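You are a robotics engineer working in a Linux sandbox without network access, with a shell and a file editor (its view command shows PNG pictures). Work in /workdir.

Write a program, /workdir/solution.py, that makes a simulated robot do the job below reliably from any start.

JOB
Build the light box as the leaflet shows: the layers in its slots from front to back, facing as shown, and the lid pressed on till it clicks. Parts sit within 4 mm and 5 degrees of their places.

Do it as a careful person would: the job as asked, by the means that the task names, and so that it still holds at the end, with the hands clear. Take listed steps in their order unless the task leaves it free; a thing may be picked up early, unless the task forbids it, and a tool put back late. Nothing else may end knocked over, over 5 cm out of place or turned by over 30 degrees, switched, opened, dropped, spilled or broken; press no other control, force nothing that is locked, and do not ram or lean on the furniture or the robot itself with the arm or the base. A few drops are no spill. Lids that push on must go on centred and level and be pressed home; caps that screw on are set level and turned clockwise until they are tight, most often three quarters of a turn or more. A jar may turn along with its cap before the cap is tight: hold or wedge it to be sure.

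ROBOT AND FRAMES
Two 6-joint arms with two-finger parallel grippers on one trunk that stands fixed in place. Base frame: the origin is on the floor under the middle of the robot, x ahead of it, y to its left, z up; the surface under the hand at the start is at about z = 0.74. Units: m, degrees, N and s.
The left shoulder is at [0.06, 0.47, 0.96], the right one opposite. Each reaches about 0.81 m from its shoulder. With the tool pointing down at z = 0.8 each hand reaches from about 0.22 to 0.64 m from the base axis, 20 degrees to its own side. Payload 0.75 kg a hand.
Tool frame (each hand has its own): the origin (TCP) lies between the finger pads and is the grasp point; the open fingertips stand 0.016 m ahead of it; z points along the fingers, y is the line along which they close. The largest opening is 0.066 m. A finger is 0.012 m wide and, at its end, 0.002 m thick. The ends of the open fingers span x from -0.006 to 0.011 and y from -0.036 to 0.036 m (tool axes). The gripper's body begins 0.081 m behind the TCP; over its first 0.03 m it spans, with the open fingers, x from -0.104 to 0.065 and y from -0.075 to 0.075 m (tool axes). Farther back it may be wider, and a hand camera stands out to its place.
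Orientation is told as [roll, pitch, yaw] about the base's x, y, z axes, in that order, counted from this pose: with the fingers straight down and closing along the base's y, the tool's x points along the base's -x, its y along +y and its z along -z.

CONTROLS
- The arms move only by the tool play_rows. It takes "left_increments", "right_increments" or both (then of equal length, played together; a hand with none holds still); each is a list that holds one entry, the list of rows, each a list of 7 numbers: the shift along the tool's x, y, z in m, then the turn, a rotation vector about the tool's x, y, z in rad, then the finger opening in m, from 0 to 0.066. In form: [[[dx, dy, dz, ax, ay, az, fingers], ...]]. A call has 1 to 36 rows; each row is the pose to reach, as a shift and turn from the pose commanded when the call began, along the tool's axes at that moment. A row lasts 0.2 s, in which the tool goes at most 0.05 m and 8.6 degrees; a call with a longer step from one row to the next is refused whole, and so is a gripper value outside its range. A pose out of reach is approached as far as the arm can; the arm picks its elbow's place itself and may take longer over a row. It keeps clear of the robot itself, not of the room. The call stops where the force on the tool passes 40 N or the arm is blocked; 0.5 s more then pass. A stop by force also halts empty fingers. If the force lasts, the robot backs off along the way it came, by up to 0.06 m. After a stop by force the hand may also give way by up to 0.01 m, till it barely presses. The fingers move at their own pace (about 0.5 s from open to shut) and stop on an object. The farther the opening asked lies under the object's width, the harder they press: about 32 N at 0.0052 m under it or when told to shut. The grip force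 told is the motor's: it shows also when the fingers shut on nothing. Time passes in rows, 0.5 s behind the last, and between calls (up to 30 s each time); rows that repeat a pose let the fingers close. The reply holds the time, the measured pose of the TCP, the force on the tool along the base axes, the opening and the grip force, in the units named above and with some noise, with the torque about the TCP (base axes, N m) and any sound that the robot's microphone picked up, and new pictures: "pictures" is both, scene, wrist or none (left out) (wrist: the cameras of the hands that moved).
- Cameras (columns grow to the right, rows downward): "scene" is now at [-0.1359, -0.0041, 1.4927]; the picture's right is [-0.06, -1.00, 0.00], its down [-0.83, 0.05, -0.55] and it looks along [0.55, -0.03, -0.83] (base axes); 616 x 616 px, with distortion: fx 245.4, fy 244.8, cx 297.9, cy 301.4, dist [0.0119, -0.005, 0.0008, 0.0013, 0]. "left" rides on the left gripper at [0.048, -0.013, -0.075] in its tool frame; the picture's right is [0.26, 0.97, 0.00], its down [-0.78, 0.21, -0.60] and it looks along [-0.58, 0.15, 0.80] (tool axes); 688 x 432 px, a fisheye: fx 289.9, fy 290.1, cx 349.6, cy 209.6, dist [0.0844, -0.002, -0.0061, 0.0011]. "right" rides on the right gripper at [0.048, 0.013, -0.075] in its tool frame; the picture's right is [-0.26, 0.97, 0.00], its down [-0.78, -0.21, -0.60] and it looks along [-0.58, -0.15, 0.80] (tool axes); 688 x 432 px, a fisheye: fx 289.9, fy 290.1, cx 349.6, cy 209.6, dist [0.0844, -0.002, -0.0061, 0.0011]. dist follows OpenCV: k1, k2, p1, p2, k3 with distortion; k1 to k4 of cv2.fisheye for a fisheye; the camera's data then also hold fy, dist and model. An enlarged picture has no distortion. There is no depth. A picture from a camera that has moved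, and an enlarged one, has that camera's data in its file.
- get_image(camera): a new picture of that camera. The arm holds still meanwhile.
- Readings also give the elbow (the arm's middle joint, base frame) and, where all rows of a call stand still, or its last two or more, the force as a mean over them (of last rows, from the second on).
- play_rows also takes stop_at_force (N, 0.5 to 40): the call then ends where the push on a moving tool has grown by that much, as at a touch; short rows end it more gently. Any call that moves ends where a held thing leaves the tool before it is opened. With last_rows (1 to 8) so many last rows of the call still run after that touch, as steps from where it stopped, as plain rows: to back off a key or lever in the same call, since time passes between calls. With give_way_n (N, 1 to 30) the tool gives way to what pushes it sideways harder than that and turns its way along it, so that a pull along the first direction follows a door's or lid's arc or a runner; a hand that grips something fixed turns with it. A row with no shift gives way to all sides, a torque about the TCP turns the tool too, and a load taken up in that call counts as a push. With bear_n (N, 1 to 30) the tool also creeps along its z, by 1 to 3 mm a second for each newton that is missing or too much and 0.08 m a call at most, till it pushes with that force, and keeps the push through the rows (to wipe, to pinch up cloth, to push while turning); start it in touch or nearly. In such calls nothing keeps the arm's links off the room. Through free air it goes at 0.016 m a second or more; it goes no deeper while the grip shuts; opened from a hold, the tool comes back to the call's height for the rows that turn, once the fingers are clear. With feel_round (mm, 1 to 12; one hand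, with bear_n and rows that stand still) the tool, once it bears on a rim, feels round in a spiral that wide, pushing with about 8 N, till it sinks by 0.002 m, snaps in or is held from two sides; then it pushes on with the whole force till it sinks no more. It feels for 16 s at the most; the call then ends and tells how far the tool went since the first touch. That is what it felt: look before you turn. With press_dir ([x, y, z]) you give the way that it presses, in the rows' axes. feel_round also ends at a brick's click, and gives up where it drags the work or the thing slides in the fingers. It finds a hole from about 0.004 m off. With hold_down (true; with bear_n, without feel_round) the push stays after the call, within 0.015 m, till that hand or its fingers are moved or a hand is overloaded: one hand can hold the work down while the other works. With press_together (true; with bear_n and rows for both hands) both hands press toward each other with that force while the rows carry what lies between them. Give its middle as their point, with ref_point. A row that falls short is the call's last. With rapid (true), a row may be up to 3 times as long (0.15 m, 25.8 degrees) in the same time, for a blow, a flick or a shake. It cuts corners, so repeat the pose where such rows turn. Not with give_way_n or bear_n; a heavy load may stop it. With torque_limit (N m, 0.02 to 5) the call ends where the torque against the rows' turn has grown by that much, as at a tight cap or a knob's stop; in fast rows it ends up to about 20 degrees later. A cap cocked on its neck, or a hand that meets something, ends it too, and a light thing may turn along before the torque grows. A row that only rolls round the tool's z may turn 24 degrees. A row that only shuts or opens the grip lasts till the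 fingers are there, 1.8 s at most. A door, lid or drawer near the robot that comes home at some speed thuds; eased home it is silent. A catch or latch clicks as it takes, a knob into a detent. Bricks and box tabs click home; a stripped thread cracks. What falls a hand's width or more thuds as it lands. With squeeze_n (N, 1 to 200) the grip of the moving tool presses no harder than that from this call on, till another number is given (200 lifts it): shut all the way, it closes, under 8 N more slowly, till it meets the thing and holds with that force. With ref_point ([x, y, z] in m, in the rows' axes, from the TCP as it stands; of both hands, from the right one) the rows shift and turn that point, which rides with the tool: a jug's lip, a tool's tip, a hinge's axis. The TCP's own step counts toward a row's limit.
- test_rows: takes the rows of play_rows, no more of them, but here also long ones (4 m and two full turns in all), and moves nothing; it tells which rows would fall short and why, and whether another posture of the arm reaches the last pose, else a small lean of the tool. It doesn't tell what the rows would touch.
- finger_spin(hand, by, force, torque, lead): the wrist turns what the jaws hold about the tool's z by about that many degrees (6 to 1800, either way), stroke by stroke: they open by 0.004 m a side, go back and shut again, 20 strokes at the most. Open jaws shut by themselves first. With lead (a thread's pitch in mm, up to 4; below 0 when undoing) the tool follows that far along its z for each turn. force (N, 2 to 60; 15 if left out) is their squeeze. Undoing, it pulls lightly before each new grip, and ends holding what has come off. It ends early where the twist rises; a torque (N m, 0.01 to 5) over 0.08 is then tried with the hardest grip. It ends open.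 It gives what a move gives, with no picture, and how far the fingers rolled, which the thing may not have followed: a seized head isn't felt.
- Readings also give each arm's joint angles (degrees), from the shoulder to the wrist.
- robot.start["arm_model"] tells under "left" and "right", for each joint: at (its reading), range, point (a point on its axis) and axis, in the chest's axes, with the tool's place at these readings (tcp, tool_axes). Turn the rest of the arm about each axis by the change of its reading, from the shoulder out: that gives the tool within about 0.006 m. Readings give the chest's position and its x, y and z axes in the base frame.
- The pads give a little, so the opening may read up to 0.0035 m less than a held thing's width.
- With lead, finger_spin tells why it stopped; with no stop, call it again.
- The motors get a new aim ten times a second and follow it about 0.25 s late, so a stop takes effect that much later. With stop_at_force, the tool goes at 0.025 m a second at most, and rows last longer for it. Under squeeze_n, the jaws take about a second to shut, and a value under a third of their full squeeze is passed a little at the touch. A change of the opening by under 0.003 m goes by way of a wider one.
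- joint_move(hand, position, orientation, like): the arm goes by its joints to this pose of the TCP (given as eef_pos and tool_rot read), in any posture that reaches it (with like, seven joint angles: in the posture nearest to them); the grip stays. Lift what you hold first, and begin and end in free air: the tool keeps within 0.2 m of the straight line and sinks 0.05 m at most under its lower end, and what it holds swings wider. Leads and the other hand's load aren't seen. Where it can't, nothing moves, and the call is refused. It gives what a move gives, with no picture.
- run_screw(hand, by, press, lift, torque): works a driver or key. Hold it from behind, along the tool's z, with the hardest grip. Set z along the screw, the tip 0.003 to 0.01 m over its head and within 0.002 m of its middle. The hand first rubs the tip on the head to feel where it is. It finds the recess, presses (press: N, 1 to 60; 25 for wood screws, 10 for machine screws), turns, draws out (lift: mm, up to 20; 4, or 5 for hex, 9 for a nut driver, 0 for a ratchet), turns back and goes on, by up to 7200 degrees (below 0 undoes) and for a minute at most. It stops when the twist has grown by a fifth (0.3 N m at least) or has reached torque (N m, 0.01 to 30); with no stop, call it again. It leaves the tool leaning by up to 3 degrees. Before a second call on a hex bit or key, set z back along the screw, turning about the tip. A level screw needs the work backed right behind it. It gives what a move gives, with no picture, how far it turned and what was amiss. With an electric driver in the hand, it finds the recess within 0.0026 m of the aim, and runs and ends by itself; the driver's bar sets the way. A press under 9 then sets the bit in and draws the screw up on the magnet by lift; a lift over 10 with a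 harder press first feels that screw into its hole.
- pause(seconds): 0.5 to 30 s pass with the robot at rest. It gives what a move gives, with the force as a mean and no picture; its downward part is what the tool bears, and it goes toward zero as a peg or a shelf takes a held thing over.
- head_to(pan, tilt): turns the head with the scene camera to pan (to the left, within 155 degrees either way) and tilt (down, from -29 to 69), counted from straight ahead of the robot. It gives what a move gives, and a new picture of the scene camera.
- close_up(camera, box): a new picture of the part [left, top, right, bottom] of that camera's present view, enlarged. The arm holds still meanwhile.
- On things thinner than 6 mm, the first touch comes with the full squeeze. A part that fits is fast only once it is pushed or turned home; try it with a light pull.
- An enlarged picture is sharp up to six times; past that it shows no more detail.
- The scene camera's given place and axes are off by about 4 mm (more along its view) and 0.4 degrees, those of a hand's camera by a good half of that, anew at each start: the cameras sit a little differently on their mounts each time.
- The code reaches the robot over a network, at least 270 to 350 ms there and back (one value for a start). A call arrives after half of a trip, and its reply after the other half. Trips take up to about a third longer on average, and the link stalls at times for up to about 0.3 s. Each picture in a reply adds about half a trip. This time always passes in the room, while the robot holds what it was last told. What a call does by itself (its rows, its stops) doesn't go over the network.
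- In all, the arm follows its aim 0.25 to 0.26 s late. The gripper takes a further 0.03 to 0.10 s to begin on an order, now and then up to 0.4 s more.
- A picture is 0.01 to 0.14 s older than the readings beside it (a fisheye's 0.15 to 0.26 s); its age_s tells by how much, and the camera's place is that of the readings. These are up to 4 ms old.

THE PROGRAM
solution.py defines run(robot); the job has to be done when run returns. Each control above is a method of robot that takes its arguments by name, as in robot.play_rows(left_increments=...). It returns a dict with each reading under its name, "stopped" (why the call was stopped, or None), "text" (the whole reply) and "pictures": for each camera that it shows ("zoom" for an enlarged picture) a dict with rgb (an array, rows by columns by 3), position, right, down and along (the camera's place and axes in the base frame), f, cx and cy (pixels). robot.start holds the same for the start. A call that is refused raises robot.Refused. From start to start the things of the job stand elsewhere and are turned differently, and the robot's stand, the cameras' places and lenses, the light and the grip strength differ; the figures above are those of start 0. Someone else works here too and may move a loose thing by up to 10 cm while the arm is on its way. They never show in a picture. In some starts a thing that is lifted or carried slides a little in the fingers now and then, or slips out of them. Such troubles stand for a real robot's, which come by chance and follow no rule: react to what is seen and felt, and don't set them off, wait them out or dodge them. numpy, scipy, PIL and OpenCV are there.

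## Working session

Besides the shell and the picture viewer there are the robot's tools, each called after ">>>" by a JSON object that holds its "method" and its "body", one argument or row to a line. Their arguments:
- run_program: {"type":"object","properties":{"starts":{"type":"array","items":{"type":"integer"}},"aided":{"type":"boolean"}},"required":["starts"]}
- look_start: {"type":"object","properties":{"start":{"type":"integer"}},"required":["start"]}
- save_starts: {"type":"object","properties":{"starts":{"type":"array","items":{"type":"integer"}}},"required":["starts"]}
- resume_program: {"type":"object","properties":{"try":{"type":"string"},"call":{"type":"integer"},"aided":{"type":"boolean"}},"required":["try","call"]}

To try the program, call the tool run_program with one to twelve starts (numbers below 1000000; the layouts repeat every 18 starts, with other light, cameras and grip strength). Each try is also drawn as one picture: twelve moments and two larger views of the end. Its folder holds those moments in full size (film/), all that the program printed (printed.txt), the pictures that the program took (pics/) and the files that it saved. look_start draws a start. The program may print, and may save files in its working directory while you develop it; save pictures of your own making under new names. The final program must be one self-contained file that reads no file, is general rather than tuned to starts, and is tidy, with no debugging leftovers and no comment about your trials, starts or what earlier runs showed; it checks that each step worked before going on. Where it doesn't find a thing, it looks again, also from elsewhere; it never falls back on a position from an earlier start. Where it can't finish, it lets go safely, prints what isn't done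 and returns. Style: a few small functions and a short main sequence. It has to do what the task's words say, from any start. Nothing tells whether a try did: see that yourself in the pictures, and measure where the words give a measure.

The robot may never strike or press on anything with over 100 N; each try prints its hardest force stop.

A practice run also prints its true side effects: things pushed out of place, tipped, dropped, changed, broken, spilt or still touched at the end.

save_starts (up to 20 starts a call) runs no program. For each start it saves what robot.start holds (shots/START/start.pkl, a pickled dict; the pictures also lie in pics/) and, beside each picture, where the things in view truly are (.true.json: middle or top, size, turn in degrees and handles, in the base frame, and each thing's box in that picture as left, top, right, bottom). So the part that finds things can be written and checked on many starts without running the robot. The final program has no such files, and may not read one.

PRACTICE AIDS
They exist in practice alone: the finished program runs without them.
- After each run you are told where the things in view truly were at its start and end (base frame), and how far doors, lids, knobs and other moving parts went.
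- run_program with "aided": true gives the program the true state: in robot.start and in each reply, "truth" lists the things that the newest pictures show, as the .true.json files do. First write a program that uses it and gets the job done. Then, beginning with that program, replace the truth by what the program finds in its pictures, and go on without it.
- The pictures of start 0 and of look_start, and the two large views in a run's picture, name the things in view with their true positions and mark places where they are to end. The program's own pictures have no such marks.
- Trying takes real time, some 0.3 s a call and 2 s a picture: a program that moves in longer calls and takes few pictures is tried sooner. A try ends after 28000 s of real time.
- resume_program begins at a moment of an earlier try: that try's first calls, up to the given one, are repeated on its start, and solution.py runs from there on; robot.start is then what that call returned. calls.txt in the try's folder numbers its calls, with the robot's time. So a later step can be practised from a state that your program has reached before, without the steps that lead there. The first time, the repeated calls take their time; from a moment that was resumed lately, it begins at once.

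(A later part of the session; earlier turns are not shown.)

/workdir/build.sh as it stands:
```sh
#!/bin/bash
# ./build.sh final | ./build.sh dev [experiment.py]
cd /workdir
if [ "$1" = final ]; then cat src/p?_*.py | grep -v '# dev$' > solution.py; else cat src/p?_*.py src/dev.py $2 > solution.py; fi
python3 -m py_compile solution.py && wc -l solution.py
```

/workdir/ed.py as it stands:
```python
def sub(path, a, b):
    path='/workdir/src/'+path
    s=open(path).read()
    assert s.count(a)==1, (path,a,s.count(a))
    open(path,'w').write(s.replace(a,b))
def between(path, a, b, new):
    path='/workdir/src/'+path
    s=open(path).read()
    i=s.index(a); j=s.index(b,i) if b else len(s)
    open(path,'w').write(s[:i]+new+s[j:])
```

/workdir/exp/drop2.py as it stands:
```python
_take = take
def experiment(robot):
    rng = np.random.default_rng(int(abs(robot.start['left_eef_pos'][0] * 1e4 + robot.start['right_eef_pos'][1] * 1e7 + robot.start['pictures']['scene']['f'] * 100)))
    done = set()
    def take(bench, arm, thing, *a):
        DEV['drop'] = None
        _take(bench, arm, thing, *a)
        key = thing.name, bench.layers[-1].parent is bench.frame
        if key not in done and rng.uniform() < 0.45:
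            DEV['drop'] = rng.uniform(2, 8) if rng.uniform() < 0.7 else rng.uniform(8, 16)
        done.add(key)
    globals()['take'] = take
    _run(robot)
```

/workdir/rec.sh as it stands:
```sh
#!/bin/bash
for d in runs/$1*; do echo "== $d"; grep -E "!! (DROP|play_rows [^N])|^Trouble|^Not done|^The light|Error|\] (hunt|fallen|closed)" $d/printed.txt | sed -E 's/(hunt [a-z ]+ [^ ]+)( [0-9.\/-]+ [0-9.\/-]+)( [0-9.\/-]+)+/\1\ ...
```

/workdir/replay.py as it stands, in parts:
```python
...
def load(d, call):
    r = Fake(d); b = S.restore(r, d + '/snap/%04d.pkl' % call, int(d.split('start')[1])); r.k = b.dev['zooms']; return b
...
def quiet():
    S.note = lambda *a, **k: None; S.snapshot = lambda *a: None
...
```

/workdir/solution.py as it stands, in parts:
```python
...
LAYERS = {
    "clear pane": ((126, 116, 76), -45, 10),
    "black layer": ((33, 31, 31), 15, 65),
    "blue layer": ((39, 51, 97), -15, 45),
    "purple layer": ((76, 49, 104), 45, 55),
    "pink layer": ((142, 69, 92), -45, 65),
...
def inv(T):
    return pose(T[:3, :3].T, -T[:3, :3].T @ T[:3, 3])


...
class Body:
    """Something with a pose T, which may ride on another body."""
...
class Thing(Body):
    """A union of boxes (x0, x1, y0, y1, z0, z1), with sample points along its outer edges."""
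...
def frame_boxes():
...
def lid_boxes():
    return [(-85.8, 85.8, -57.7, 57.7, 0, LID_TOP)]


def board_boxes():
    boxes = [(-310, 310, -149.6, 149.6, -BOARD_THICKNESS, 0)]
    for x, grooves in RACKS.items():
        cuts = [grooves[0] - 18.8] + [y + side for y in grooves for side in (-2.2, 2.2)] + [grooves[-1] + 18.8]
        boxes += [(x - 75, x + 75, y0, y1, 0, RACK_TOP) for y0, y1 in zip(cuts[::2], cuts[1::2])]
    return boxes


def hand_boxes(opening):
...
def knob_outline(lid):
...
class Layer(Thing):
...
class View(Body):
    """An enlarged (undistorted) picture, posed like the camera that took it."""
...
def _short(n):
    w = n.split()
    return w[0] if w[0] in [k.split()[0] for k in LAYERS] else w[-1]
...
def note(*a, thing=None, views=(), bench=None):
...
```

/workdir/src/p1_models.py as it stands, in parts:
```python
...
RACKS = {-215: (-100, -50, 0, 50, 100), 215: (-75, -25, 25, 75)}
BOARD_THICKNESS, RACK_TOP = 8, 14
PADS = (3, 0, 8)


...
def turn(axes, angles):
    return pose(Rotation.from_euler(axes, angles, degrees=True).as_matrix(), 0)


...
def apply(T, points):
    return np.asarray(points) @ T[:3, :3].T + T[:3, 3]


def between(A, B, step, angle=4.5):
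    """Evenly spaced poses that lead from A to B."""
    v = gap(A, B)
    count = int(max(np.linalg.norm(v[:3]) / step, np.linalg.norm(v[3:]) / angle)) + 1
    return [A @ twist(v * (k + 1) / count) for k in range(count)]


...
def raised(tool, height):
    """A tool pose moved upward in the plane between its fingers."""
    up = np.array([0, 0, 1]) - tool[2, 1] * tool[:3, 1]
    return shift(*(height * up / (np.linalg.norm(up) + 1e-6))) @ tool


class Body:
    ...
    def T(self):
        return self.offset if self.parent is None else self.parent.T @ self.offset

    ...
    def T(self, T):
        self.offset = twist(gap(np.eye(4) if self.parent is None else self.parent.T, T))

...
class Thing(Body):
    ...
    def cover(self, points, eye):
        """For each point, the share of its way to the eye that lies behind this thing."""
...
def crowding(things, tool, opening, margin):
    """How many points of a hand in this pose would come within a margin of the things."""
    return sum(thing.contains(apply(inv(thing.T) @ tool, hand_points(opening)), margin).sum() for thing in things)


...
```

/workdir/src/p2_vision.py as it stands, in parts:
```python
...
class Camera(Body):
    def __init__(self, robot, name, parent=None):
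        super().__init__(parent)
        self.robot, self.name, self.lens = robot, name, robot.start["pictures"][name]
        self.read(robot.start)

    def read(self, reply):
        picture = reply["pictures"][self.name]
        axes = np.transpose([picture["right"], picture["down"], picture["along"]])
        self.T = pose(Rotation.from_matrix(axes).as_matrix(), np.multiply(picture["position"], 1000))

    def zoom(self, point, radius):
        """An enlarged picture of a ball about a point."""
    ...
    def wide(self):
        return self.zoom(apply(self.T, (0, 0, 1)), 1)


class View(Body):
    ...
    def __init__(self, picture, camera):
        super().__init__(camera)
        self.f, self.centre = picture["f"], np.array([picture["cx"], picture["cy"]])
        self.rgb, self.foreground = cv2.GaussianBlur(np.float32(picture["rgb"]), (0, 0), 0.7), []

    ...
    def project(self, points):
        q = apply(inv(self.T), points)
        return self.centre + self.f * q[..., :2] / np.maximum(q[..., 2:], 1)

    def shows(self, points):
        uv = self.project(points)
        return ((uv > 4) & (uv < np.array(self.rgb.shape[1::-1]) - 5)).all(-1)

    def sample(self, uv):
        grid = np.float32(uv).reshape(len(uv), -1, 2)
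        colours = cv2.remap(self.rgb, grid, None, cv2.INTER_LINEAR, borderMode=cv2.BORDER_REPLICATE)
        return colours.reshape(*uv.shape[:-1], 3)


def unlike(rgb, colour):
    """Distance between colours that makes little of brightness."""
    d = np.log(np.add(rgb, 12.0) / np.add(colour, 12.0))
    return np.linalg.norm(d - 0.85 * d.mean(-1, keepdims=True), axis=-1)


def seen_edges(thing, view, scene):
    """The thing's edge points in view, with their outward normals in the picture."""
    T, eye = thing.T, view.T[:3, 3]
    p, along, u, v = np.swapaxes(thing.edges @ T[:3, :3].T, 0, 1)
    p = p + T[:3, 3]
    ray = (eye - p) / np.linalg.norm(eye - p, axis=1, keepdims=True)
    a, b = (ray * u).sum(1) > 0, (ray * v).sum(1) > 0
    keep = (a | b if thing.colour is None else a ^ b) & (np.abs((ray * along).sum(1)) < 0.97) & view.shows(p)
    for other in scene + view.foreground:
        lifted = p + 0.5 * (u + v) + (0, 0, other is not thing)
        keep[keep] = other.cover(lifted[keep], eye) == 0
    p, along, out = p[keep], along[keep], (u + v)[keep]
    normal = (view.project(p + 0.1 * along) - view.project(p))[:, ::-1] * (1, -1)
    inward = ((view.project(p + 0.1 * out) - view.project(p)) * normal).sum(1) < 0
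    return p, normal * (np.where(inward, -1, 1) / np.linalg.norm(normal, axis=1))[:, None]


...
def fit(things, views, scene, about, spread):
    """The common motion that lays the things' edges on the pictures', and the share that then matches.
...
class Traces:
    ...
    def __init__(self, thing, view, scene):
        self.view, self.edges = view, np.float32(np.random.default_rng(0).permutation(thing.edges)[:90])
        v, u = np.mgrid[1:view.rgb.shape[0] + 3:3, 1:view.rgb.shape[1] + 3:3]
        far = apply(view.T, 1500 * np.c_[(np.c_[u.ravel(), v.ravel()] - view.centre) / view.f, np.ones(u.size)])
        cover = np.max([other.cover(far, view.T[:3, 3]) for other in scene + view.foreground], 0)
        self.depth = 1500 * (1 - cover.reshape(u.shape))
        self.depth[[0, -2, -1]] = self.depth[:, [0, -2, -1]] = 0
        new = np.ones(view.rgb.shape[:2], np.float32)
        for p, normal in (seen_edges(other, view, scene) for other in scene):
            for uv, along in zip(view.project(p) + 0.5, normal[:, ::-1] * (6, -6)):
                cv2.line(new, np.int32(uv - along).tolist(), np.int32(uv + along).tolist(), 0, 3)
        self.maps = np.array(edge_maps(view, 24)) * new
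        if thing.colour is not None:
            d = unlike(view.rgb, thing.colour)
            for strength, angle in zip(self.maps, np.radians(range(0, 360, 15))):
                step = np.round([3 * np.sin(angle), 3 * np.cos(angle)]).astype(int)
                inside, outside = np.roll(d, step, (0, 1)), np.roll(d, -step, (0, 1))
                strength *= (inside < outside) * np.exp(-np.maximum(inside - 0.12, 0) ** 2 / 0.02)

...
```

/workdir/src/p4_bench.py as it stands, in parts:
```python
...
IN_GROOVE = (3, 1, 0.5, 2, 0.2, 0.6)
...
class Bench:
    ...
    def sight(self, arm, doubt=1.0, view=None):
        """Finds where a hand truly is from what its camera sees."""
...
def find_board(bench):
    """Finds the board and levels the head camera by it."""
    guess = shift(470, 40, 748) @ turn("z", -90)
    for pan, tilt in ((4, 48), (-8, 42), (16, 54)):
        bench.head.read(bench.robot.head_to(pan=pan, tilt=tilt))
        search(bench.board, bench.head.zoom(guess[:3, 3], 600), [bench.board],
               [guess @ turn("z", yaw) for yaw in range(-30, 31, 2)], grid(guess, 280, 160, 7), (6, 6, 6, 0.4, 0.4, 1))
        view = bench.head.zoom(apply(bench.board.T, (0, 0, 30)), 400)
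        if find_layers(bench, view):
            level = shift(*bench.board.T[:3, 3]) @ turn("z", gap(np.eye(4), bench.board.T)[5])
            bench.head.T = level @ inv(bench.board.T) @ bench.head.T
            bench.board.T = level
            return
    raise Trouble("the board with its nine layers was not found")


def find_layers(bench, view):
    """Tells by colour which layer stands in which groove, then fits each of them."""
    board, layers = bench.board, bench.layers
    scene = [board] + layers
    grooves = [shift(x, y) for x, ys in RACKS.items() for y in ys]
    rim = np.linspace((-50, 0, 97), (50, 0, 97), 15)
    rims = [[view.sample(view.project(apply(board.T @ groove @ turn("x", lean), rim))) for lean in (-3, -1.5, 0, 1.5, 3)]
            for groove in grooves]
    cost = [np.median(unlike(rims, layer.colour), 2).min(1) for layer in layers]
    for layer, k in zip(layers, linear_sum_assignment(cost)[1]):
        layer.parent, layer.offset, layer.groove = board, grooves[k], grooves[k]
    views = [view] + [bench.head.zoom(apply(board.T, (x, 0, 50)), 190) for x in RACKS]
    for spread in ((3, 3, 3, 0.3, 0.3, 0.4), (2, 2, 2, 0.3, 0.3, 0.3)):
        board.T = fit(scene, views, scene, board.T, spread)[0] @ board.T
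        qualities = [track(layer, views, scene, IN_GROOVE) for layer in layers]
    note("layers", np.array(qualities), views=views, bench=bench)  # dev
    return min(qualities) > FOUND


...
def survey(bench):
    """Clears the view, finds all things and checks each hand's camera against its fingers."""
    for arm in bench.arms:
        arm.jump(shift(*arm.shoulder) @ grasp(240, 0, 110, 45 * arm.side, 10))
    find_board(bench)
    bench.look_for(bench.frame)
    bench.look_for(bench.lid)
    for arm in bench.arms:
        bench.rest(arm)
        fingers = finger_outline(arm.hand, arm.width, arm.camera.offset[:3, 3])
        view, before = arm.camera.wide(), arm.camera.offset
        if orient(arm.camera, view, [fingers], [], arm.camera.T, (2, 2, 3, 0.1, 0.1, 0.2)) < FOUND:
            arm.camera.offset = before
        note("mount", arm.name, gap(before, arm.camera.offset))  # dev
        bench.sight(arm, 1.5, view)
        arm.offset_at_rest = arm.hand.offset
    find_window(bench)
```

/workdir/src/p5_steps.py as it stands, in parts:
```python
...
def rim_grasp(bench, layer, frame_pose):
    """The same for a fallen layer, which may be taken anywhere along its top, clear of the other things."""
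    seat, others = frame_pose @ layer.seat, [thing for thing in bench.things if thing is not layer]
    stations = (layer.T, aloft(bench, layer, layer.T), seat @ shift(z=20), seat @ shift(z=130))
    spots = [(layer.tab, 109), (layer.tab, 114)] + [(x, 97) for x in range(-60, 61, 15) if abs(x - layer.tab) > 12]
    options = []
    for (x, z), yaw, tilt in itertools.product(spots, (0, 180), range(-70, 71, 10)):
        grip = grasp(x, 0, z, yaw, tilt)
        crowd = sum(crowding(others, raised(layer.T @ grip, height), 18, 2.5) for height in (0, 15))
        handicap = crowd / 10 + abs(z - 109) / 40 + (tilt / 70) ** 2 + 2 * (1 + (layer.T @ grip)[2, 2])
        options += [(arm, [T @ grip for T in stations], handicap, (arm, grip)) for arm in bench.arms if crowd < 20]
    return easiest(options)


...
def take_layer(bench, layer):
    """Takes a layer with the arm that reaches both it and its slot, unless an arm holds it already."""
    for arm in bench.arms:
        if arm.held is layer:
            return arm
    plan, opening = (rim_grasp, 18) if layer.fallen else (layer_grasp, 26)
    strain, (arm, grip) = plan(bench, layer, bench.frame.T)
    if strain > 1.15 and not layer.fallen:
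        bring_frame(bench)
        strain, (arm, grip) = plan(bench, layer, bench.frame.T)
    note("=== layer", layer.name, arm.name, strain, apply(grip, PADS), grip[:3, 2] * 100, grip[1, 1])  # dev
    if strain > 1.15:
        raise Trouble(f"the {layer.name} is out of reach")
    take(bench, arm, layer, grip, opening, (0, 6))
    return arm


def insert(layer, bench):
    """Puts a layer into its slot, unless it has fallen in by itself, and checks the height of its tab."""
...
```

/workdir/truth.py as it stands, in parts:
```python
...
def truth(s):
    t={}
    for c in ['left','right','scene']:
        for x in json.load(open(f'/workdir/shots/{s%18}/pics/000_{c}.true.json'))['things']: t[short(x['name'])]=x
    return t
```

View /workdir/tmp/a.jpg

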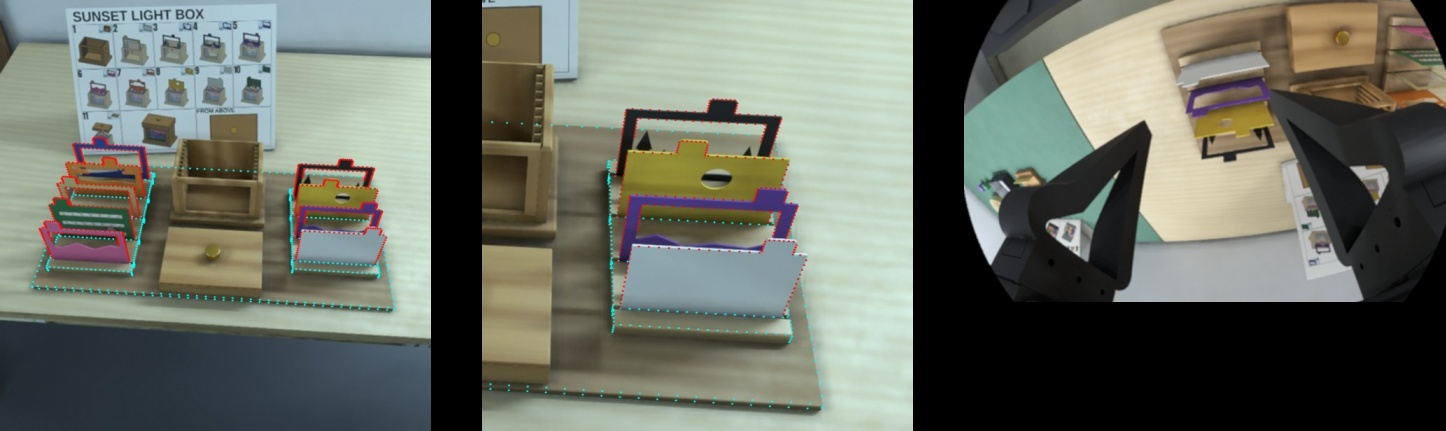

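```bash
cd /workdir && python3 - <<'E'
from ed import *
sub('p2_vision.py','self.depth[:, [0, -2, -1]] = 0','self.depth[:, [0, -2, -1]] = -np.inf')
sub('p2_vision.py','''        self.robot, self.name, self.lens = robot, name, robot.start["pictures"][name]
''','''        self.robot, self.name, self.lens = robot, name, robot.start["pictures"][name]
        self.gain = np.ones(3, np.float32)
''')
sub('p2_vision.py','cv2.GaussianBlur(np.float32(picture["rgb"]), (0, 0), 0.7), []','cv2.GaussianBlur(np.float32(picture["rgb"]) * camera.gain, (0, 0), 0.7), []')
sub('p2_vision.py','def seen_edges(','''def balance(view, layers, scene):
    """Takes the colour cast out of a picture, and out of its camera's later ones, by the layers' colours."""
    casts = []
    for layer in layers:
        p = apply(layer.T, TOP_BAR)
        covers = [other.cover(p, view.T[:3, 3]) for other in scene if other is not layer]
        cast = np.log(np.add(layer.colour, 12) / (view.sample(view.project(p)) + 12))
        casts += list((cast - cast.mean(1, keepdims=True))[view.shows(p) & ~np.any(covers, 0)])
    if len(casts) > 20:
        gain = np.float32(np.exp(np.clip(np.median(casts, 0), -0.25, 0.25)))
        view.rgb, view.parent.gain = view.rgb * gain, view.parent.gain * gain
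        note("balance", view.parent.name, len(casts), 100 * view.parent.gain)  # dev


def seen_edges(''')
sub('p1_models.py','PADS = (3, 0, 8)\n','TOP_BAR = np.linspace((-50, 0, 97), (50, 0, 97), 15)\nPADS = (3, 0, 8)\n')
between('p4_bench.py','    rim = np.linspace(','    for layer, k in zip','''    bars = [[apply(board.T @ groove @ turn("x", lean), TOP_BAR) for lean in (-3, -1.5, 0, 1.5, 3)] for groove in grooves]
    cost = [np.median(unlike(view.sample(view.project(bars)), layer.colour), 2).min(1) for layer in layers]
''')
sub('p4_bench.py','''    views = [view] + [bench.head.zoom(apply(board.T, (x, 0, 50)), 190) for x in RACKS]
''','''    balance(view, layers, scene)
    views = [view] + [bench.head.zoom(apply(board.T, (x, 0, 50)), 190) for x in RACKS]
''')
sub('p4_bench.py','''        bench.head.read(bench.robot.head_to(pan=pan, tilt=tilt))
''','''        bench.head.read(bench.robot.head_to(pan=pan, tilt=tilt))
        bench.head.gain[:] = 1
''')
sub('p4_bench.py','        bench.sight(arm, 1.5, view)\n','        balance(bench.sight(arm, 1.5, view), bench.layers, bench.scene)\n')
sub('p5_steps.py','''        crowd = sum(crowding(others, raised(layer.T @ grip, height), 18, 2.5) for height in (0, 15))
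''','''        crowd = sum(crowding(others, raised(layer.T @ grip, height), opening, 2.5)
                    for height, opening in ((15, 18), (0, 18), (0, 9), (0, 2)))
''')
E
./build.sh dev; cat > tmp/sv.py <<'E'
import sys; sys.path.insert(0,'/workdir')
from replay import *
from solution import *
quiet()
res=[]
for d in sorted(glob.glob('runs/01[12467]*')):
    snaps=sorted(glob.glob(d+'/snap/*.pkl'))
    if not snaps: continue
    try: b=load(d,int(os.path.basename(snaps[0])[:4]))
    except Exception as e: print(d,e); continue
    b.robot.k=1; v=b.head.wide()
    q0=[fit([l],[v],b.things,l.T,np.multiply(IN_GROOVE,0.3))[1] for l in b.layers]
    balance(v,b.layers,[b.board]+b.layers)
    q1=[fit([l],[v],b.things,l.T,np.multiply(IN_GROOVE,0.3))[1] for l in b.layers]
    c=[np.median(v.sample(v.project(apply(l.T,TOP_BAR))),0) for l in b.layers]
    res.append((b.head.gain,q0,q1,c,[unlike(x,l.colour) for x,l in zip(c,b.layers)]))
np.set_printoptions(precision=2)
g,q0,q1,c,u=map(np.array,zip(*res))
print(len(g),'gain',g.min(0),g.max(0)); print(q0.min(0),q1.min(0),q0.mean(0),q1.mean(0),sep='\n'); print(np.median(c,0).round()); print(u.max(0))
E
python3 tmp/sv.py; cat runs/01[1246]*/printed.txt | grep " took " | awk '{k=$3; w=($3=="lid"||$3=="frame")?$4:$5; if(!(k in lo)||w<lo[k])lo[k]=w; if(w>hi[k])hi[k]=w} END{for(k in lo) print k,lo[k],hi[k]}'
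```

```text
1412 solution.py
34 gain [0.89 0.98 0.96] [1.05 1.01 1.12]
[0.6  0.84 0.89 0.89 0.74 0.86 0.64 0.78 0.92]
[0.72 0.84 0.92 0.89 0.74 0.86 0.65 0.78 0.92]
[0.74 0.92 0.94 0.94 0.85 0.89 0.82 0.83 0.95]
[0.75 0.92 0.94 0.94 0.85 0.89 0.82 0.83 0.95]
[[128. 116.  75.]
 [ 34.  31.  28.]
 [ 40.  50.  94.]
 [ 75.  48. 103.]
 [147.  71.  97.]
 [159.  90.  37.]
 [151. 122.  40.]
 [145. 144. 139.]
 [ 36.  74.  43.]]
[0.05 0.14 0.07 0.07 0.07 0.06 0.07 0.05 0.08]
orange 0.4 1.0
purple 0.5 1.1
lid 24.6 25.2
white 0.5 1.1
yellow 0.4 1.2
pink 0.4 1.1
clear 0.8 1.5
frame 3.5 16.2
black 0.4 1.0
green panel panel
blue 0.3 1.2
```

```bash
cd /workdir && for d in runs/01[1246]*; do grep -E " took (bl|pu|pi|or|ye|wh)" $d/printed.txt | awk '{s+=$5;n++} END{if(n)printf "%.2f ",s/n}'; done; echo; cat runs/01[1246]*/printed.txt | grep " took green" | awk '{printf "%s ",$6}'; python3 - <<'E'
from ed import *
between('p3_arm.py','        for _ in range(3):\n            if self.width > 0.35','    def settle','''        widths = [self.width]
        while len(widths) < 4 and np.mean(widths) < 0.35:
            self.read(self.robot.pause(seconds=0.5))
            widths.append(self.width)
        return np.mean(widths) > 0.23

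''')
E
```

```text
0.66 0.64 0.96 0.77 0.77 0.86 0.60 0.76 0.60 0.84 0.90 0.74 0.63 0.77 0.64 0.70 0.77 0.79 0.69 0.74 0.66 0.93 0.94 0.71 0.74 0.67 0.71 0.66 0.63 0.61 
1.2 1.3 1.2 1.0 1.4 1.3 0.8 1.2 1.2 1.4 1.1 0.9 1.2 1.0 1.2 1.1 1.0 1.2 1.3 0.9 1.2 1.5 0.9 1.2 1.0 0.9 1.3 1.3 1.1 
```

```bash
cd /workdir && python3 - <<'E'
from ed import *
sub('p5_steps.py','opening, (0, 6))','opening, (0, 2.1))')
E
./build.sh dev exp/drop2.py
```

```text
1425 solution.py
```

>>> {"method": "run_program", "body": {
  "starts": [109,114,116,119,123,124],
  "aided": true
}}

```text
start 109: the program ran to its end; ended at 865 s after 451 calls; force stops 0; side effects: none; picture: runs/018_start109/film.png
truly, at the start (base frame, m): oak light box frame middle [0.492, 0.11, 0.808], turned -90.0 degrees; clear front pane middle [0.431, 0.325, 0.807], turned -90.0 degrees; black card layer middle [0.506, -0.105, 0.807], turned -90.0 degrees; blue card layer middle [0.531, 0.325, 0.807], turned -90.0 degrees; purple card layer middle [0.407, -0.105, 0.807], turned -90.0 degrees; pink card layer middle [0.332, 0.325, 0.807], turned -90.0 degrees; orange card layer middle [0.482, 0.325, 0.807], turned -90.0 degrees; yellow card layer middle [0.457, -0.105, 0.807], turned -90.0 degrees; white diffuser sheet middle [0.356, -0.105, 0.807], turned -90.0 degrees; green lamp panel middle [0.38, 0.325, 0.808], turned -90.0 degrees; oak light box lid middle [0.343, 0.11, 0.773], turned -90.0 degrees; card layer board middle [0.43, 0.11, 0.751], turned -90.0 degrees; light box leaflet middle [0.741, 0.102, 0.873], turned -79.0 degrees
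truly, at the end (base frame, m): oak light box frame middle [0.354, 0.08, 0.808], turned -91.0 degrees; clear front pane middle [0.313, 0.08, 0.823], turned -91.0 degrees; black card layer middle [0.323, 0.08, 0.823], turned -91.0 degrees; blue card layer middle [0.334, 0.079, 0.823], turned -91.0 degrees; purple card layer middle [0.344, 0.081, 0.823], turned -91.0 degrees; pink card layer middle [0.355, 0.08, 0.823], turned -92.0 degrees; orange card layer middle [0.365, 0.078, 0.823], turned -91.0 degrees; yellow card layer middle [0.375, 0.079, 0.823], turned -91.0 degrees; white diffuser sheet middle [0.448, -0.136, 0.763], turned -177.0 degrees; green lamp panel middle [0.382, 0.325, 0.808], turned -90.0 degrees; oak light box lid middle [0.394, 0.541, 0.765], turned -1.0 degrees

start 114: the program ran to its end; ended at 443 s after 160 calls; force stops 0; side effects: none; picture: runs/018_start114/film.png
truly, at the start (base frame, m): oak light box frame middle [0.492, 0.06, 0.808], turned -90.0 degrees; clear front pane middle [0.432, 0.275, 0.807], turned -90.0 degrees; black card layer middle [0.506, -0.155, 0.807], turned -90.0 degrees; blue card layer middle [0.532, 0.275, 0.807], turned -90.0 degrees; purple card layer middle [0.407, -0.155, 0.807], turned -90.0 degrees; pink card layer middle [0.332, 0.275, 0.807], turned -90.0 degrees; orange card layer middle [0.482, 0.275, 0.807], turned -90.0 degrees; yellow card layer middle [0.456, -0.155, 0.807], turned -90.0 degrees; white diffuser sheet middle [0.356, -0.155, 0.807], turned -90.0 degrees; green lamp panel middle [0.38, 0.275, 0.808], turned -90.0 degrees; oak light box lid middle [0.343, 0.06, 0.773], turned -90.0 degrees; card layer board middle [0.43, 0.06, 0.751], turned -90.0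 degrees; light box leaflet middle [0.723, 0.169, 0.873], turned -84.0 degrees
truly, at the end (base frame, m): oak light box frame middle [0.356, 0.027, 0.808], turned -89.0 degrees; clear front pane middle [0.374, 0.032, 0.869], turned -98.0 degrees; black card layer middle [0.506, -0.155, 0.807], turned -90.0 degrees; blue card layer middle [0.532, 0.275, 0.807], turned -90.0 degrees; purple card layer middle [0.407, -0.155, 0.807], turned -90.0 degrees; pink card layer middle [0.332, 0.275, 0.807], turned -90.0 degrees; orange card layer middle [0.482, 0.275, 0.807], turned -90.0 degrees; yellow card layer middle [0.457, -0.155, 0.807], turned -90.0 degrees; white diffuser sheet middle [0.357, -0.155, 0.807], turned -90.0 degrees; green lamp panel middle [0.38, 0.275, 0.808], turned -90.0 degrees; oak light box lid middle [0.392, 0.489, 0.765], turned 1.0 degrees

start 116: the program ran to its end; ended at 1774 s after 726 calls; force stops 2, the hardest at 53 N; side effects: none; picture: runs/018_start116/film.png
truly, at the start (base frame, m): oak light box frame middle [0.542, 0.16, 0.808], turned -90.0 degrees; clear front pane middle [0.482, 0.375, 0.807], turned -90.0 degrees; black card layer middle [0.556, -0.055, 0.807], turned -90.0 degrees; blue card layer middle [0.582, 0.375, 0.807], turned -90.0 degrees; purple card layer middle [0.457, -0.055, 0.807], turned -90.0 degrees; pink card layer middle [0.382, 0.375, 0.807], turned -90.0 degrees; orange card layer middle [0.532, 0.375, 0.807], turned -90.0 degrees; yellow card layer middle [0.506, -0.055, 0.807], turned -90.0 degrees; white diffuser sheet middle [0.406, -0.055, 0.807], turned -90.0 degrees; green lamp panel middle [0.43, 0.375, 0.808], turned -90.0 degrees; oak light box lid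 middle [0.393, 0.16, 0.773], turned -90.0 degrees; card layer board middle [0.48, 0.16, 0.751], turned -90.0 degrees
truly, at the end (base frame, m): oak light box frame middle [0.34, 0.207, 0.808], turned -107.0 degrees; clear front pane middle [0.3, 0.219, 0.823], turned -107.0 degrees; black card layer middle [0.31, 0.216, 0.823], turned -107.0 degrees; blue card layer middle [0.32, 0.213, 0.823], turned -107.0 degrees; purple card layer middle [0.33, 0.209, 0.823], turned -107.0 degrees; pink card layer middle [0.341, 0.207, 0.823], turned -107.0 degrees; orange card layer middle [0.351, 0.204, 0.823], turned -107.0 degrees; yellow card layer middle [0.36, 0.201, 0.823], turned -107.0 degrees; white diffuser sheet middle [0.37, 0.199, 0.823], turned -107.0 degrees; green lamp panel middle [0.43, 0.375, 0.808], turned -90.0 degrees; oak light box lid middle [0.438, 0.596, 0.765], turned 3.0 degrees; card layer board middle [0.48, 0.16, 0.751], turned -90.0 degrees; light box leaflet middle [0.786, 0.069, 0.873], turned -88.0 degrees

start 119: the program ran to its end; ended at 239 s after 110 calls; force stops 0; side effects: none; picture: runs/018_start119/film.png
truly, at the start (base frame, m): oak light box frame middle [0.542, 0.11, 0.808], turned -90.0 degrees; clear front pane middle [0.481, 0.325, 0.807], turned -90.0 degrees; black card layer middle [0.556, -0.105, 0.807], turned -90.0 degrees; blue card layer middle [0.581, 0.325, 0.807], turned -90.0 degrees; purple card layer middle [0.457, -0.105, 0.807], turned -90.0 degrees; pink card layer middle [0.382, 0.325, 0.807], turned -90.0 degrees; orange card layer middle [0.532, 0.325, 0.807], turned -90.0 degrees; yellow card layer middle [0.507, -0.105, 0.807], turned -90.0 degrees; white diffuser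 sheet middle [0.406, -0.105, 0.807], turned -90.0 degrees; green lamp panel middle [0.43, 0.325, 0.808], turned -90.0 degrees; oak light box lid middle [0.393, 0.11, 0.773], turned -90.0 degrees; short card divider middle [0.595, -0.878, 0.768], turned -90.0 degrees; card layer board middle [0.48, 0.11, 0.751], turned -90.0 degrees; divider stand middle [0.62, -0.878, 0.75], turned -90.0 degrees; long card divider middle [0.645, -0.878, 0.768], turned -90.0 degrees
truly, at the end (base frame, m): oak light box frame middle [0.411, 0.088, 0.808], turned -99.0 degrees; clear front pane middle [0.483, 0.329, 0.807], turned -90.0 degrees; black card layer middle [0.556, -0.105, 0.807], turned -90.0 degrees; blue card layer middle [0.582, 0.325, 0.807], turned -90.0 degrees; purple card layer middle [0.457, -0.105, 0.807], turned -90.0 degrees; pink card layer middle [0.382, 0.325, 0.807], turned -90.0 degrees; orange card layer middle [0.532, 0.325, 0.807], turned -90.0 degrees; yellow card layer middle [0.507, -0.105, 0.807], turned -90.0 degrees; white diffuser sheet middle [0.407, -0.105, 0.807], turned -90.0 degrees; green lamp panel middle [0.43, 0.325, 0.808], turned -90.0 degrees; oak light box lid middle [0.452, 0.53, 0.765], turned 0.0 degrees

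start 123: the program ran to its end; ended at 672 s after 436 calls; force stops 0; side effects: none; picture: runs/018_start123/film.png
truly, at the start (base frame, m): oak light box frame middle [0.492, 0.06, 0.808], turned -90.0 degrees; clear front pane middle [0.431, 0.275, 0.807], turned -90.0 degrees; black card layer middle [0.506, -0.155, 0.807], turned -90.0 degrees; blue card layer middle [0.532, 0.275, 0.807], turned -90.0 degrees; purple card layer middle [0.407, -0.155, 0.807], turned -90.0 degrees; pink card layer middle [0.332, 0.275, 0.807], turned -90.0 degrees; orange card layer middle [0.482, 0.275, 0.807], turned -90.0 degrees; yellow card layer middle [0.457, -0.155, 0.807], turned -90.0 degrees; white diffuser sheet middle [0.357, -0.155, 0.807], turned -90.0 degrees; green lamp panel middle [0.38, 0.275, 0.808], turned -90.0 degrees; oak light box lid middle [0.343, 0.06, 0.773], turned -90.0 degrees; card layer board middle [0.43, 0.06, 0.751], turned -90.0 degrees
truly, at the end (base frame, m): oak light box frame middle [0.364, 0.058, 0.808], turned -100.0 degrees; clear front pane middle [0.323, 0.065, 0.823], turned -100.0 degrees; black card layer middle [0.333, 0.064, 0.823], turned -100.0 degrees; blue card layer middle [0.343, 0.062, 0.823], turned -100.0 degrees; purple card layer middle [0.353, 0.06, 0.823], turned -100.0 degrees; pink card layer middle [0.364, 0.058, 0.823], turned -100.0 degrees; orange card layer middle [0.373, 0.056, 0.823], turned -100.0 degrees; yellow card layer middle [0.384, 0.055, 0.823], turned -100.0 degrees; white diffuser sheet middle [0.394, 0.054, 0.823], turned -100.0 degrees; green lamp panel middle [0.404, 0.052, 0.823], turned -100.0 degrees; oak light box lid middle [0.388, 0.493, 0.765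], turned 0.0 degrees

start 124: the program ran to its end; ended at 411 s after 154 calls; force stops 0; side effects: none; picture: runs/018_start124/film.png
truly, at the start (base frame, m): oak light box frame middle [0.542, 0.06, 0.808], turned -90.0 degrees; clear front pane middle [0.482, 0.275, 0.807], turned -90.0 degrees; black card layer middle [0.556, -0.155, 0.807], turned -90.0 degrees; blue card layer middle [0.582, 0.275, 0.807], turned -90.0 degrees; purple card layer middle [0.457, -0.155, 0.807], turned -90.0 degrees; pink card layer middle [0.382, 0.275, 0.807], turned -90.0 degrees; orange card layer middle [0.532, 0.275, 0.807], turned -90.0 degrees; yellow card layer middle [0.506, -0.155, 0.807], turned -90.0 degrees; white diffuser sheet middle [0.406, -0.155, 0.807], turned -90.0 degrees; green lamp panel middle [0.43, 0.275, 0.808], turned -90.0 degrees; oak light box lid middle [0.393, 0.06, 0.773], turned -90.0 degrees; card layer board middle [0.48, 0.06, 0.751], turned -90.0 degrees
truly, at the end (base frame, m): oak light box frame middle [0.404, 0.06, 0.808], turned -89.0 degrees; clear front pane middle [0.363, 0.06, 0.823], turned -89.0 degrees; black card layer middle [0.556, -0.155, 0.807], turned -90.0 degrees; blue card layer middle [0.582, 0.275, 0.807], turned -90.0 degrees; purple card layer middle [0.457, -0.155, 0.807], turned -90.0 degrees; pink card layer middle [0.382, 0.275, 0.807], turned -90.0 degrees; orange card layer middle [0.532, 0.275, 0.807], turned -90.0 degrees; yellow card layer middle [0.507, -0.155, 0.807], turned -90.0 degrees; white diffuser sheet middle [0.407, -0.155, 0.807], turned -90.0 degrees; green lamp panel middle [0.43, 0.275, 0.808], turned -90.0 degrees; oak light box lid middle [0.44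, 0.492, 0.765], turned -2.0 degrees
```

```bash
cd /workdir; ./rec.sh 018 125
```

```text
== runs/018_start109
[116] !! DROP black layer 0 5 [ 28.1 -111.3 152.8]
Trouble: the black layer slipped out of the fingers
[140] hunt black layer 0.01/0.26 0.49/0.83 0.22/0.42 | est-true [-2.3 5.7 3.5] yaw -90.2 -91.0 tilt 10
[140] fallen black layer [ 29.3 -108.2 97.7 2.4 9.5 -0.6]
[249] !! DROP pink layer 2 11 [-214.7 -102.2 152.4]
Trouble: the pink layer slipped out of the fingers
[275] hunt pink layer -0.01/0.15 0.95/0.87 0.95/0.86 | est-true [-1.2 6. 4.5] yaw -89.0 -89.0 tilt 27
[275] fallen pink layer [-180.9 -93.2 13.9 -26.1 -0. 0.8]
[351] !! DROP yellow layer 0 6 [216.9 22.4 21.2]
Trouble: the yellow layer slipped out of the fingers
[368] hunt yellow layer -0.00/0.10 0.26/0.84 0.26/0.83 | est-true [1.2 6.2 2.6] yaw -89.8 -90.0 tilt 3
[368] fallen yellow layer [216. 25.2 -1.9 3.9 -0. 0. ]
[410] !! DROP white diffuser 3 8 [216.8 -76.3 151.1]
Trouble: the white diffuser slipped out of the fingers
[440] hunt white diffuser 0.00/0.16 1.13/0.82 0.75/0.65 | est-true [1.5 5.4 5.3] yaw -176.8 -177.0 tilt 90
[440] fallen white diffuser [187.3 14.3 16.5 -70.8 67.5 -66.7]
      4 Trouble: there is no room for the fingers
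Not done: insert the white diffuser, insert the green lamp panel, press the lid on
== runs/018_start114
[76] !! DROP clear pane 12 16 [-215.6 -0.7 151.4]
Trouble: the clear pane slipped out of the fingers
[104] hunt clear pane -0.01/0.16 0.10/0.28 0.07/0.21 | est-true [339. 12.8 -75.9] yaw -49.6 -98.0 tilt 90
[104] fallen clear pane [ 20.9 252.5 -11.6 -29.9 8.3 43.1]
Trouble: the clear pane was not found
[122] hunt clear pane -0.01/0.16 0.08/0.24 0.09/0.40 | est-true [-18.4 3.1 6.1] yaw -98.0 -98.0 tilt 90
[122] fallen clear pane [ 34.3 -16.2 121.4 89.5 -6.5 -6.5]
Trouble: the clear pane was not found
[140] hunt clear pane -0.01/0.17 0.09/0.25 0.10/0.25 | est-true [-1.3 0.6 6. ] yaw -98.0 -98.0 tilt 90
[140] fallen clear pane [ 19.7 -116.9 121.7 -89.8 6.4 -6.5]
Trouble: the clear pane was not found
[158] hunt clear pane -0.00/0.15 0.09/0.23 0.10/0.25 | est-true [279.1 2.4 -65. ] yaw -159.5 -98.0 tilt 90
[158] fallen clear pane [-31.5 216.9 49.1 -8.5 88.1 -0.4]
Trouble: the clear pane was not found
Not done: insert the clear pane, insert the black layer, insert the blue layer, insert the purple layer, insert the pink laye
== runs/018_start116
[33] !! DROP lid 0 6 [-424.4 -38.7 151.9]
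Trouble: the lid slipped out of the fingers
[51] hunt lid 0.03/0.17 0.38/0.67 0.37/0.69 | est-true [ -6.4 -1.3 -25.2] yaw -176.7 3.0 tilt 0
[51] fallen lid [-436. -42.2 22.6 -130.5 123.5 0.7]
[63] !! DROP frame 1 5 [ -1.4 -79.9 7.5]
[124] !! DROP black layer 12 16 [215.7 74.7 154.2]
Trouble: the black layer slipped out of the fingers
[146] hunt black layer -0.01/0.27 0.28/0.86 0.23/0.71 | est-true [-8.8 -1.6 -6.3] yaw -83.5 -83.0 tilt 38
[146] fallen black layer [ 39. -113.5 92.8 -0. -38.4 5.4]
[205] !! DROP blue layer 1 5 [ 0.8 -100.6 111.2]
[356] !! DROP yellow layer 0 5 [ -3. -62.6 108.3]
Trouble: the yellow layer slipped out of the fingers
[374] hunt yellow layer -0.01/0.28 0.14/0.85 0.09/0.64 | est-true [-9.4 -1.4 -4.5] yaw -86.6 -87.0 tilt 0
[374] fallen yellow layer [ -4.2 -63.1 16.8 -0.2 0.2 3.3]
[391] !! DROP white diffuser 0 6 [ -2.7 -52. 160.5]
[400] hunt white diffuser -0.00/0.26 0.05/0.32 0.05/0.32 | est-true [-23.9 -12.5 102.5] yaw 68.8 -87.0 tilt 0
Trouble: the white diffuser is not in the fingers as it was
[422] hunt white diffuser 0.01/0.27 0.07/0.37 0.06/0.35 | est-true [-24.5 -14. 103.1] yaw 68.7 -87.0 tilt 0
[431] hunt white diffuser 0.00/0.24 0.05/0.30 0.06/0.35 | est-true [ 50.6 -96.7 153.9] yaw -83.1 -87.0 tilt 0
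Trouble: the white diffuser is not in the fingers as it was
[449] hunt white diffuser 0.01/0.26 0.07/0.37 0.06/0.35 | est-true [ 45.8 -100.7 167.4] yaw -87.9 -87.0 tilt 0
[458] hunt white diffuser -0.00/0.17 0.08/0.39 0.06/0.32 | est-true [ 43.4 -98.6 169.3] yaw -84.9 -87.0 tilt 0
[480] hunt white diffuser 0.00/0.25 0.06/0.33 0.06/0.33 | est-true [ 41.7 -99.4 170.9] yaw -86.6 -87.0 tilt 0
[525] hunt white diffuser 0.02/0.25 0.06/0.34 0.07/0.38 | est-true [ 44.8 -97.6 179.3] yaw -89.6 -87.0 tilt 0
[539] hunt white diffuser 0.01/0.22 0.06/0.34 0.07/0.38 | est-true [ 39. -100. 181.4] yaw -85.7 -87.0 tilt 0
[575] hunt white diffuser 0.02/0.20 0.07/0.37 0.09/0.47 | est-true [ 34.4 -100.2 167.3] yaw -82.7 -87.0 tilt 0
[589] hunt white diffuser 0.04/0.30 0.08/0.38 0.07/0.39 | est-true [166.6 -86.5 89.8] yaw 1.8 -87.0 tilt 0
[639] hunt white diffuser 0.12/0.61 0.12/0.62 0.12/0.60 | est-true [275.7 -97.2 103.8] yaw 2.0 -87.0 tilt 0
Trouble: the white diffuser did not go into its slot
[666] hunt white diffuser 0.00/0.24 0.09/0.47 0.09/0.49 | est-true [517.4 -76.7 44.2] yaw 2.5 -87.0 tilt 0
Trouble: the right hand's camera does not show what was expected
[694] hunt white diffuser 0.02/0.26 0.04/0.22 0.03/0.25 | est-true [248.3 60.5 152.2] yaw -31.7 -87.0 tilt 0
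Trouble: the white diffuser is not in the fingers as it was
[711] hunt white diffuser 0.03/0.40 0.11/0.53 0.10/0.53 | est-true [302.3 47.8 -55.4] yaw -81.5 -87.0 tilt 0
[722] hunt white diffuser 0.02/0.29 0.09/0.41 0.07/0.39 | est-true [288. 46.5 -44. ] yaw -69.6 -87.0 tilt 0
[723] !! play_rows stopped in row 13 (left hand): the force on the tool passed its limit at 46 N (the readings are from after
[725] !! play_rows stopped in row 4 (left hand): the force on the tool passed its limit at 53 N (the readings are from after 
Not done: insert the white diffuser, insert the green lamp panel, press the lid on
== runs/018_start119
[73] !! DROP clear pane 0 11 [-215.1 -0.5 152.2]
Trouble: the clear pane slipped out of the fingers
[99] hunt clear pane -0.01/0.13 0.08/0.27 0.09/0.27 | est-true [ 1.7 1. -11.8] yaw 89.9 -90.0 tilt 3
[99] fallen clear pane [-218.7 2.3 101.4 0. 179.8 -5.7]
      4 Trouble: there is no room for the fingers
Not done: insert the clear pane, insert the black layer, insert the blue layer, insert the purple layer, insert the pink laye
== runs/018_start123
[374] !! DROP green lamp panel 1 5 [ 6.1 -31.1 125.2]
[385] hunt green lamp panel -0.00/0.20 0.03/0.37 0.04/0.46 | est-true [-30.4 13.4 -19.8] yaw 149.3 -100.0 tilt 0
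[390] !! play_rows stopped in row 30 (left hand): the arm was blocked (hand on something outside); the commanded pose is now 
Trouble: the left arm was stopped: stopped in row 30 (left hand): the arm was blocked (hand on something outside); the comman
[408] hunt green lamp panel -0.01/0.19 0.01/0.24 0.01/0.23 | est-true [-38.4 3.1 124.9] yaw 134.6 -100.0 tilt 0
Trouble: the green lamp panel is not in the fingers as it was
[414] !! play_rows stopped in row 2 (left hand): the arm was blocked (hand on something outside); the commanded pose is now t
Trouble: the left arm was stopped: stopped in row 2 (left hand): the arm was blocked (hand on something outside); the command
[420] !! play_rows stopped in row 1 (left hand): the arm was blocked (hand on something outside); the commanded pose is now t
Trouble: the left arm was stopped: stopped in row 1 (left hand): the arm was blocked (hand on something outside); the command
[426] !! play_rows stopped in row 1 (left hand): the arm was blocked (hand on something outside); the commanded pose is now t
Trouble: the left arm was stopped: stopped in row 1 (left hand): the arm was blocked (hand on something outside); the command
[430] !! play_rows stopped in row 1 (left hand): the arm was blocked (hand on something outside); the commanded pose is now t
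Not done: insert the green lamp panel, press the lid on
== runs/018_start124
[35] !! DROP lid 0 6 [-426.1 -38.3 157. ]
Trouble: the lid slipped out of the fingers
[53] hunt lid 0.03/0.15 0.29/0.59 0.29/0.59 | est-true [ -1.6 -2.1 -17.2] yaw 178.5 -2.0 tilt 0
[53] fallen lid [-432.4 -40.7 22.5 -125.3 128.5 0.5]
[88] !! DROP clear pane 3 7 [ 6.2 -125.7 154.6]
Trouble: the clear pane slipped out of the fingers
[110] hunt clear pane -0.00/0.22 0.04/0.21 0.06/0.22 | est-true [ 8.3 -1.7 -32.1] yaw -89.7 -89.0 tilt 0
[110] fallen clear pane [ -0.3 -49.7 23.3 73.1 -1.9 2. ]
Trouble: the clear pane was not found
[124] hunt clear pane -0.01/0.21 0.04/0.22 0.07/0.31 | est-true [ -34.5 21.4 -109.6] yaw -4.3 -89.0 tilt 0
[124] fallen clear pane [ 35.9 -148. -39. -13.6 -87.4 16.3]
Trouble: the clear pane was not found
[138] hunt clear pane -0.00/0.22 0.08/0.29 0.04/0.20 | est-true [ -33.1 4. -119.3] yaw 3.9 -89.0 tilt 0
[138] fallen clear pane [ 53.3 -148.2 -44.7 -19.5 -90.3 18.7]
Trouble: the clear pane was not found
[152] hunt clear pane 0.00/0.22 0.05/0.22 0.07/0.30 | est-true [ -29.1 5. -119.5] yaw 9.0 -89.0 tilt 0
[152] fallen clear pane [ 52.1 -146.2 -42.6 -18.1 -92.7 13.7]
Trouble: the clear pane was not found
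Not done: insert the clear pane, insert the black layer, insert the blue layer, insert the purple layer, insert the pink laye
```

```bash
cd /workdir && cat > hl.py <<'E'
"""Offline loader for saved hunts."""
import pickle, glob, numpy as np, cv2, solution as S
from solution import *
S.note=lambda *a,**k: None
def load(f):
    d=pickle.load(open(f,'rb'))
    class B: pass
    b=B(); b.board,b.frame,b.lid=Thing('board',board_boxes()),Thing('frame',frame_boxes()),Thing('lid',lid_boxes())
    b.layers=[Layer(n) for n in LAYERS]; b.knob=knob_outline(b.lid); b.things=b.scene=[b.board,b.frame,b.lid,b.knob]+b.layers
    for t in b.things:
        t.T=d['poses'][t.name]
        if t.name in d['tabs']: t.edges=t.tab_outline
        if t.name==d['name']: b.thing=t
    b.views=[]
    for v in d['views']:
        c=Body(offset=v['T']); c.gain=np.float32(1)
        w=View(dict(f=v['f'],cx=v['centre'][0],cy=v['centre'][1],rgb=v['rgb']),c); w.rgb=np.float32(v['rgb'])
        for T in v['hands']:
            h=Thing('hand',hand_boxes(66)); h.T=T; w.foreground=[h]
        b.views.append(w)
    b.guess,b.spread=d['guess'],d['spread']; t=d['truth']
    b.truth=t[S._short(d['name'])]
    b.true=np.array(b.truth['centre'])*1000+apply(b.frame.T,(0,0,60))-np.array(t['frame']['centre'])*1000
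    return b
E
python3 - <<'E'
from hl import *
ims=[]
for f in ['runs/018_start114/hunt/0104.pkl','runs/018_start119/hunt/0099.pkl','runs/018_start124/hunt/0110.pkl']:
    b=load(f); row=[]
    for v in b.views:
        if not v.shows(b.true): continue
        c=v.project(b.true); r=110*v.f/apply(inv(v.T),b.true)[2]
        row.append(cv2.resize(cv2.getRectSubPix(v.rgb,(int(2*r),)*2,tuple(c)),(260,260)))
    row=(row[-6:]+[np.zeros((260,260,3))]*6)[:6]; ims.append(np.hstack(row))
cv2.imwrite('tmp/a.jpg',np.uint8(np.vstack(ims))[...,::-1])
E
```

```text
(no output)
```

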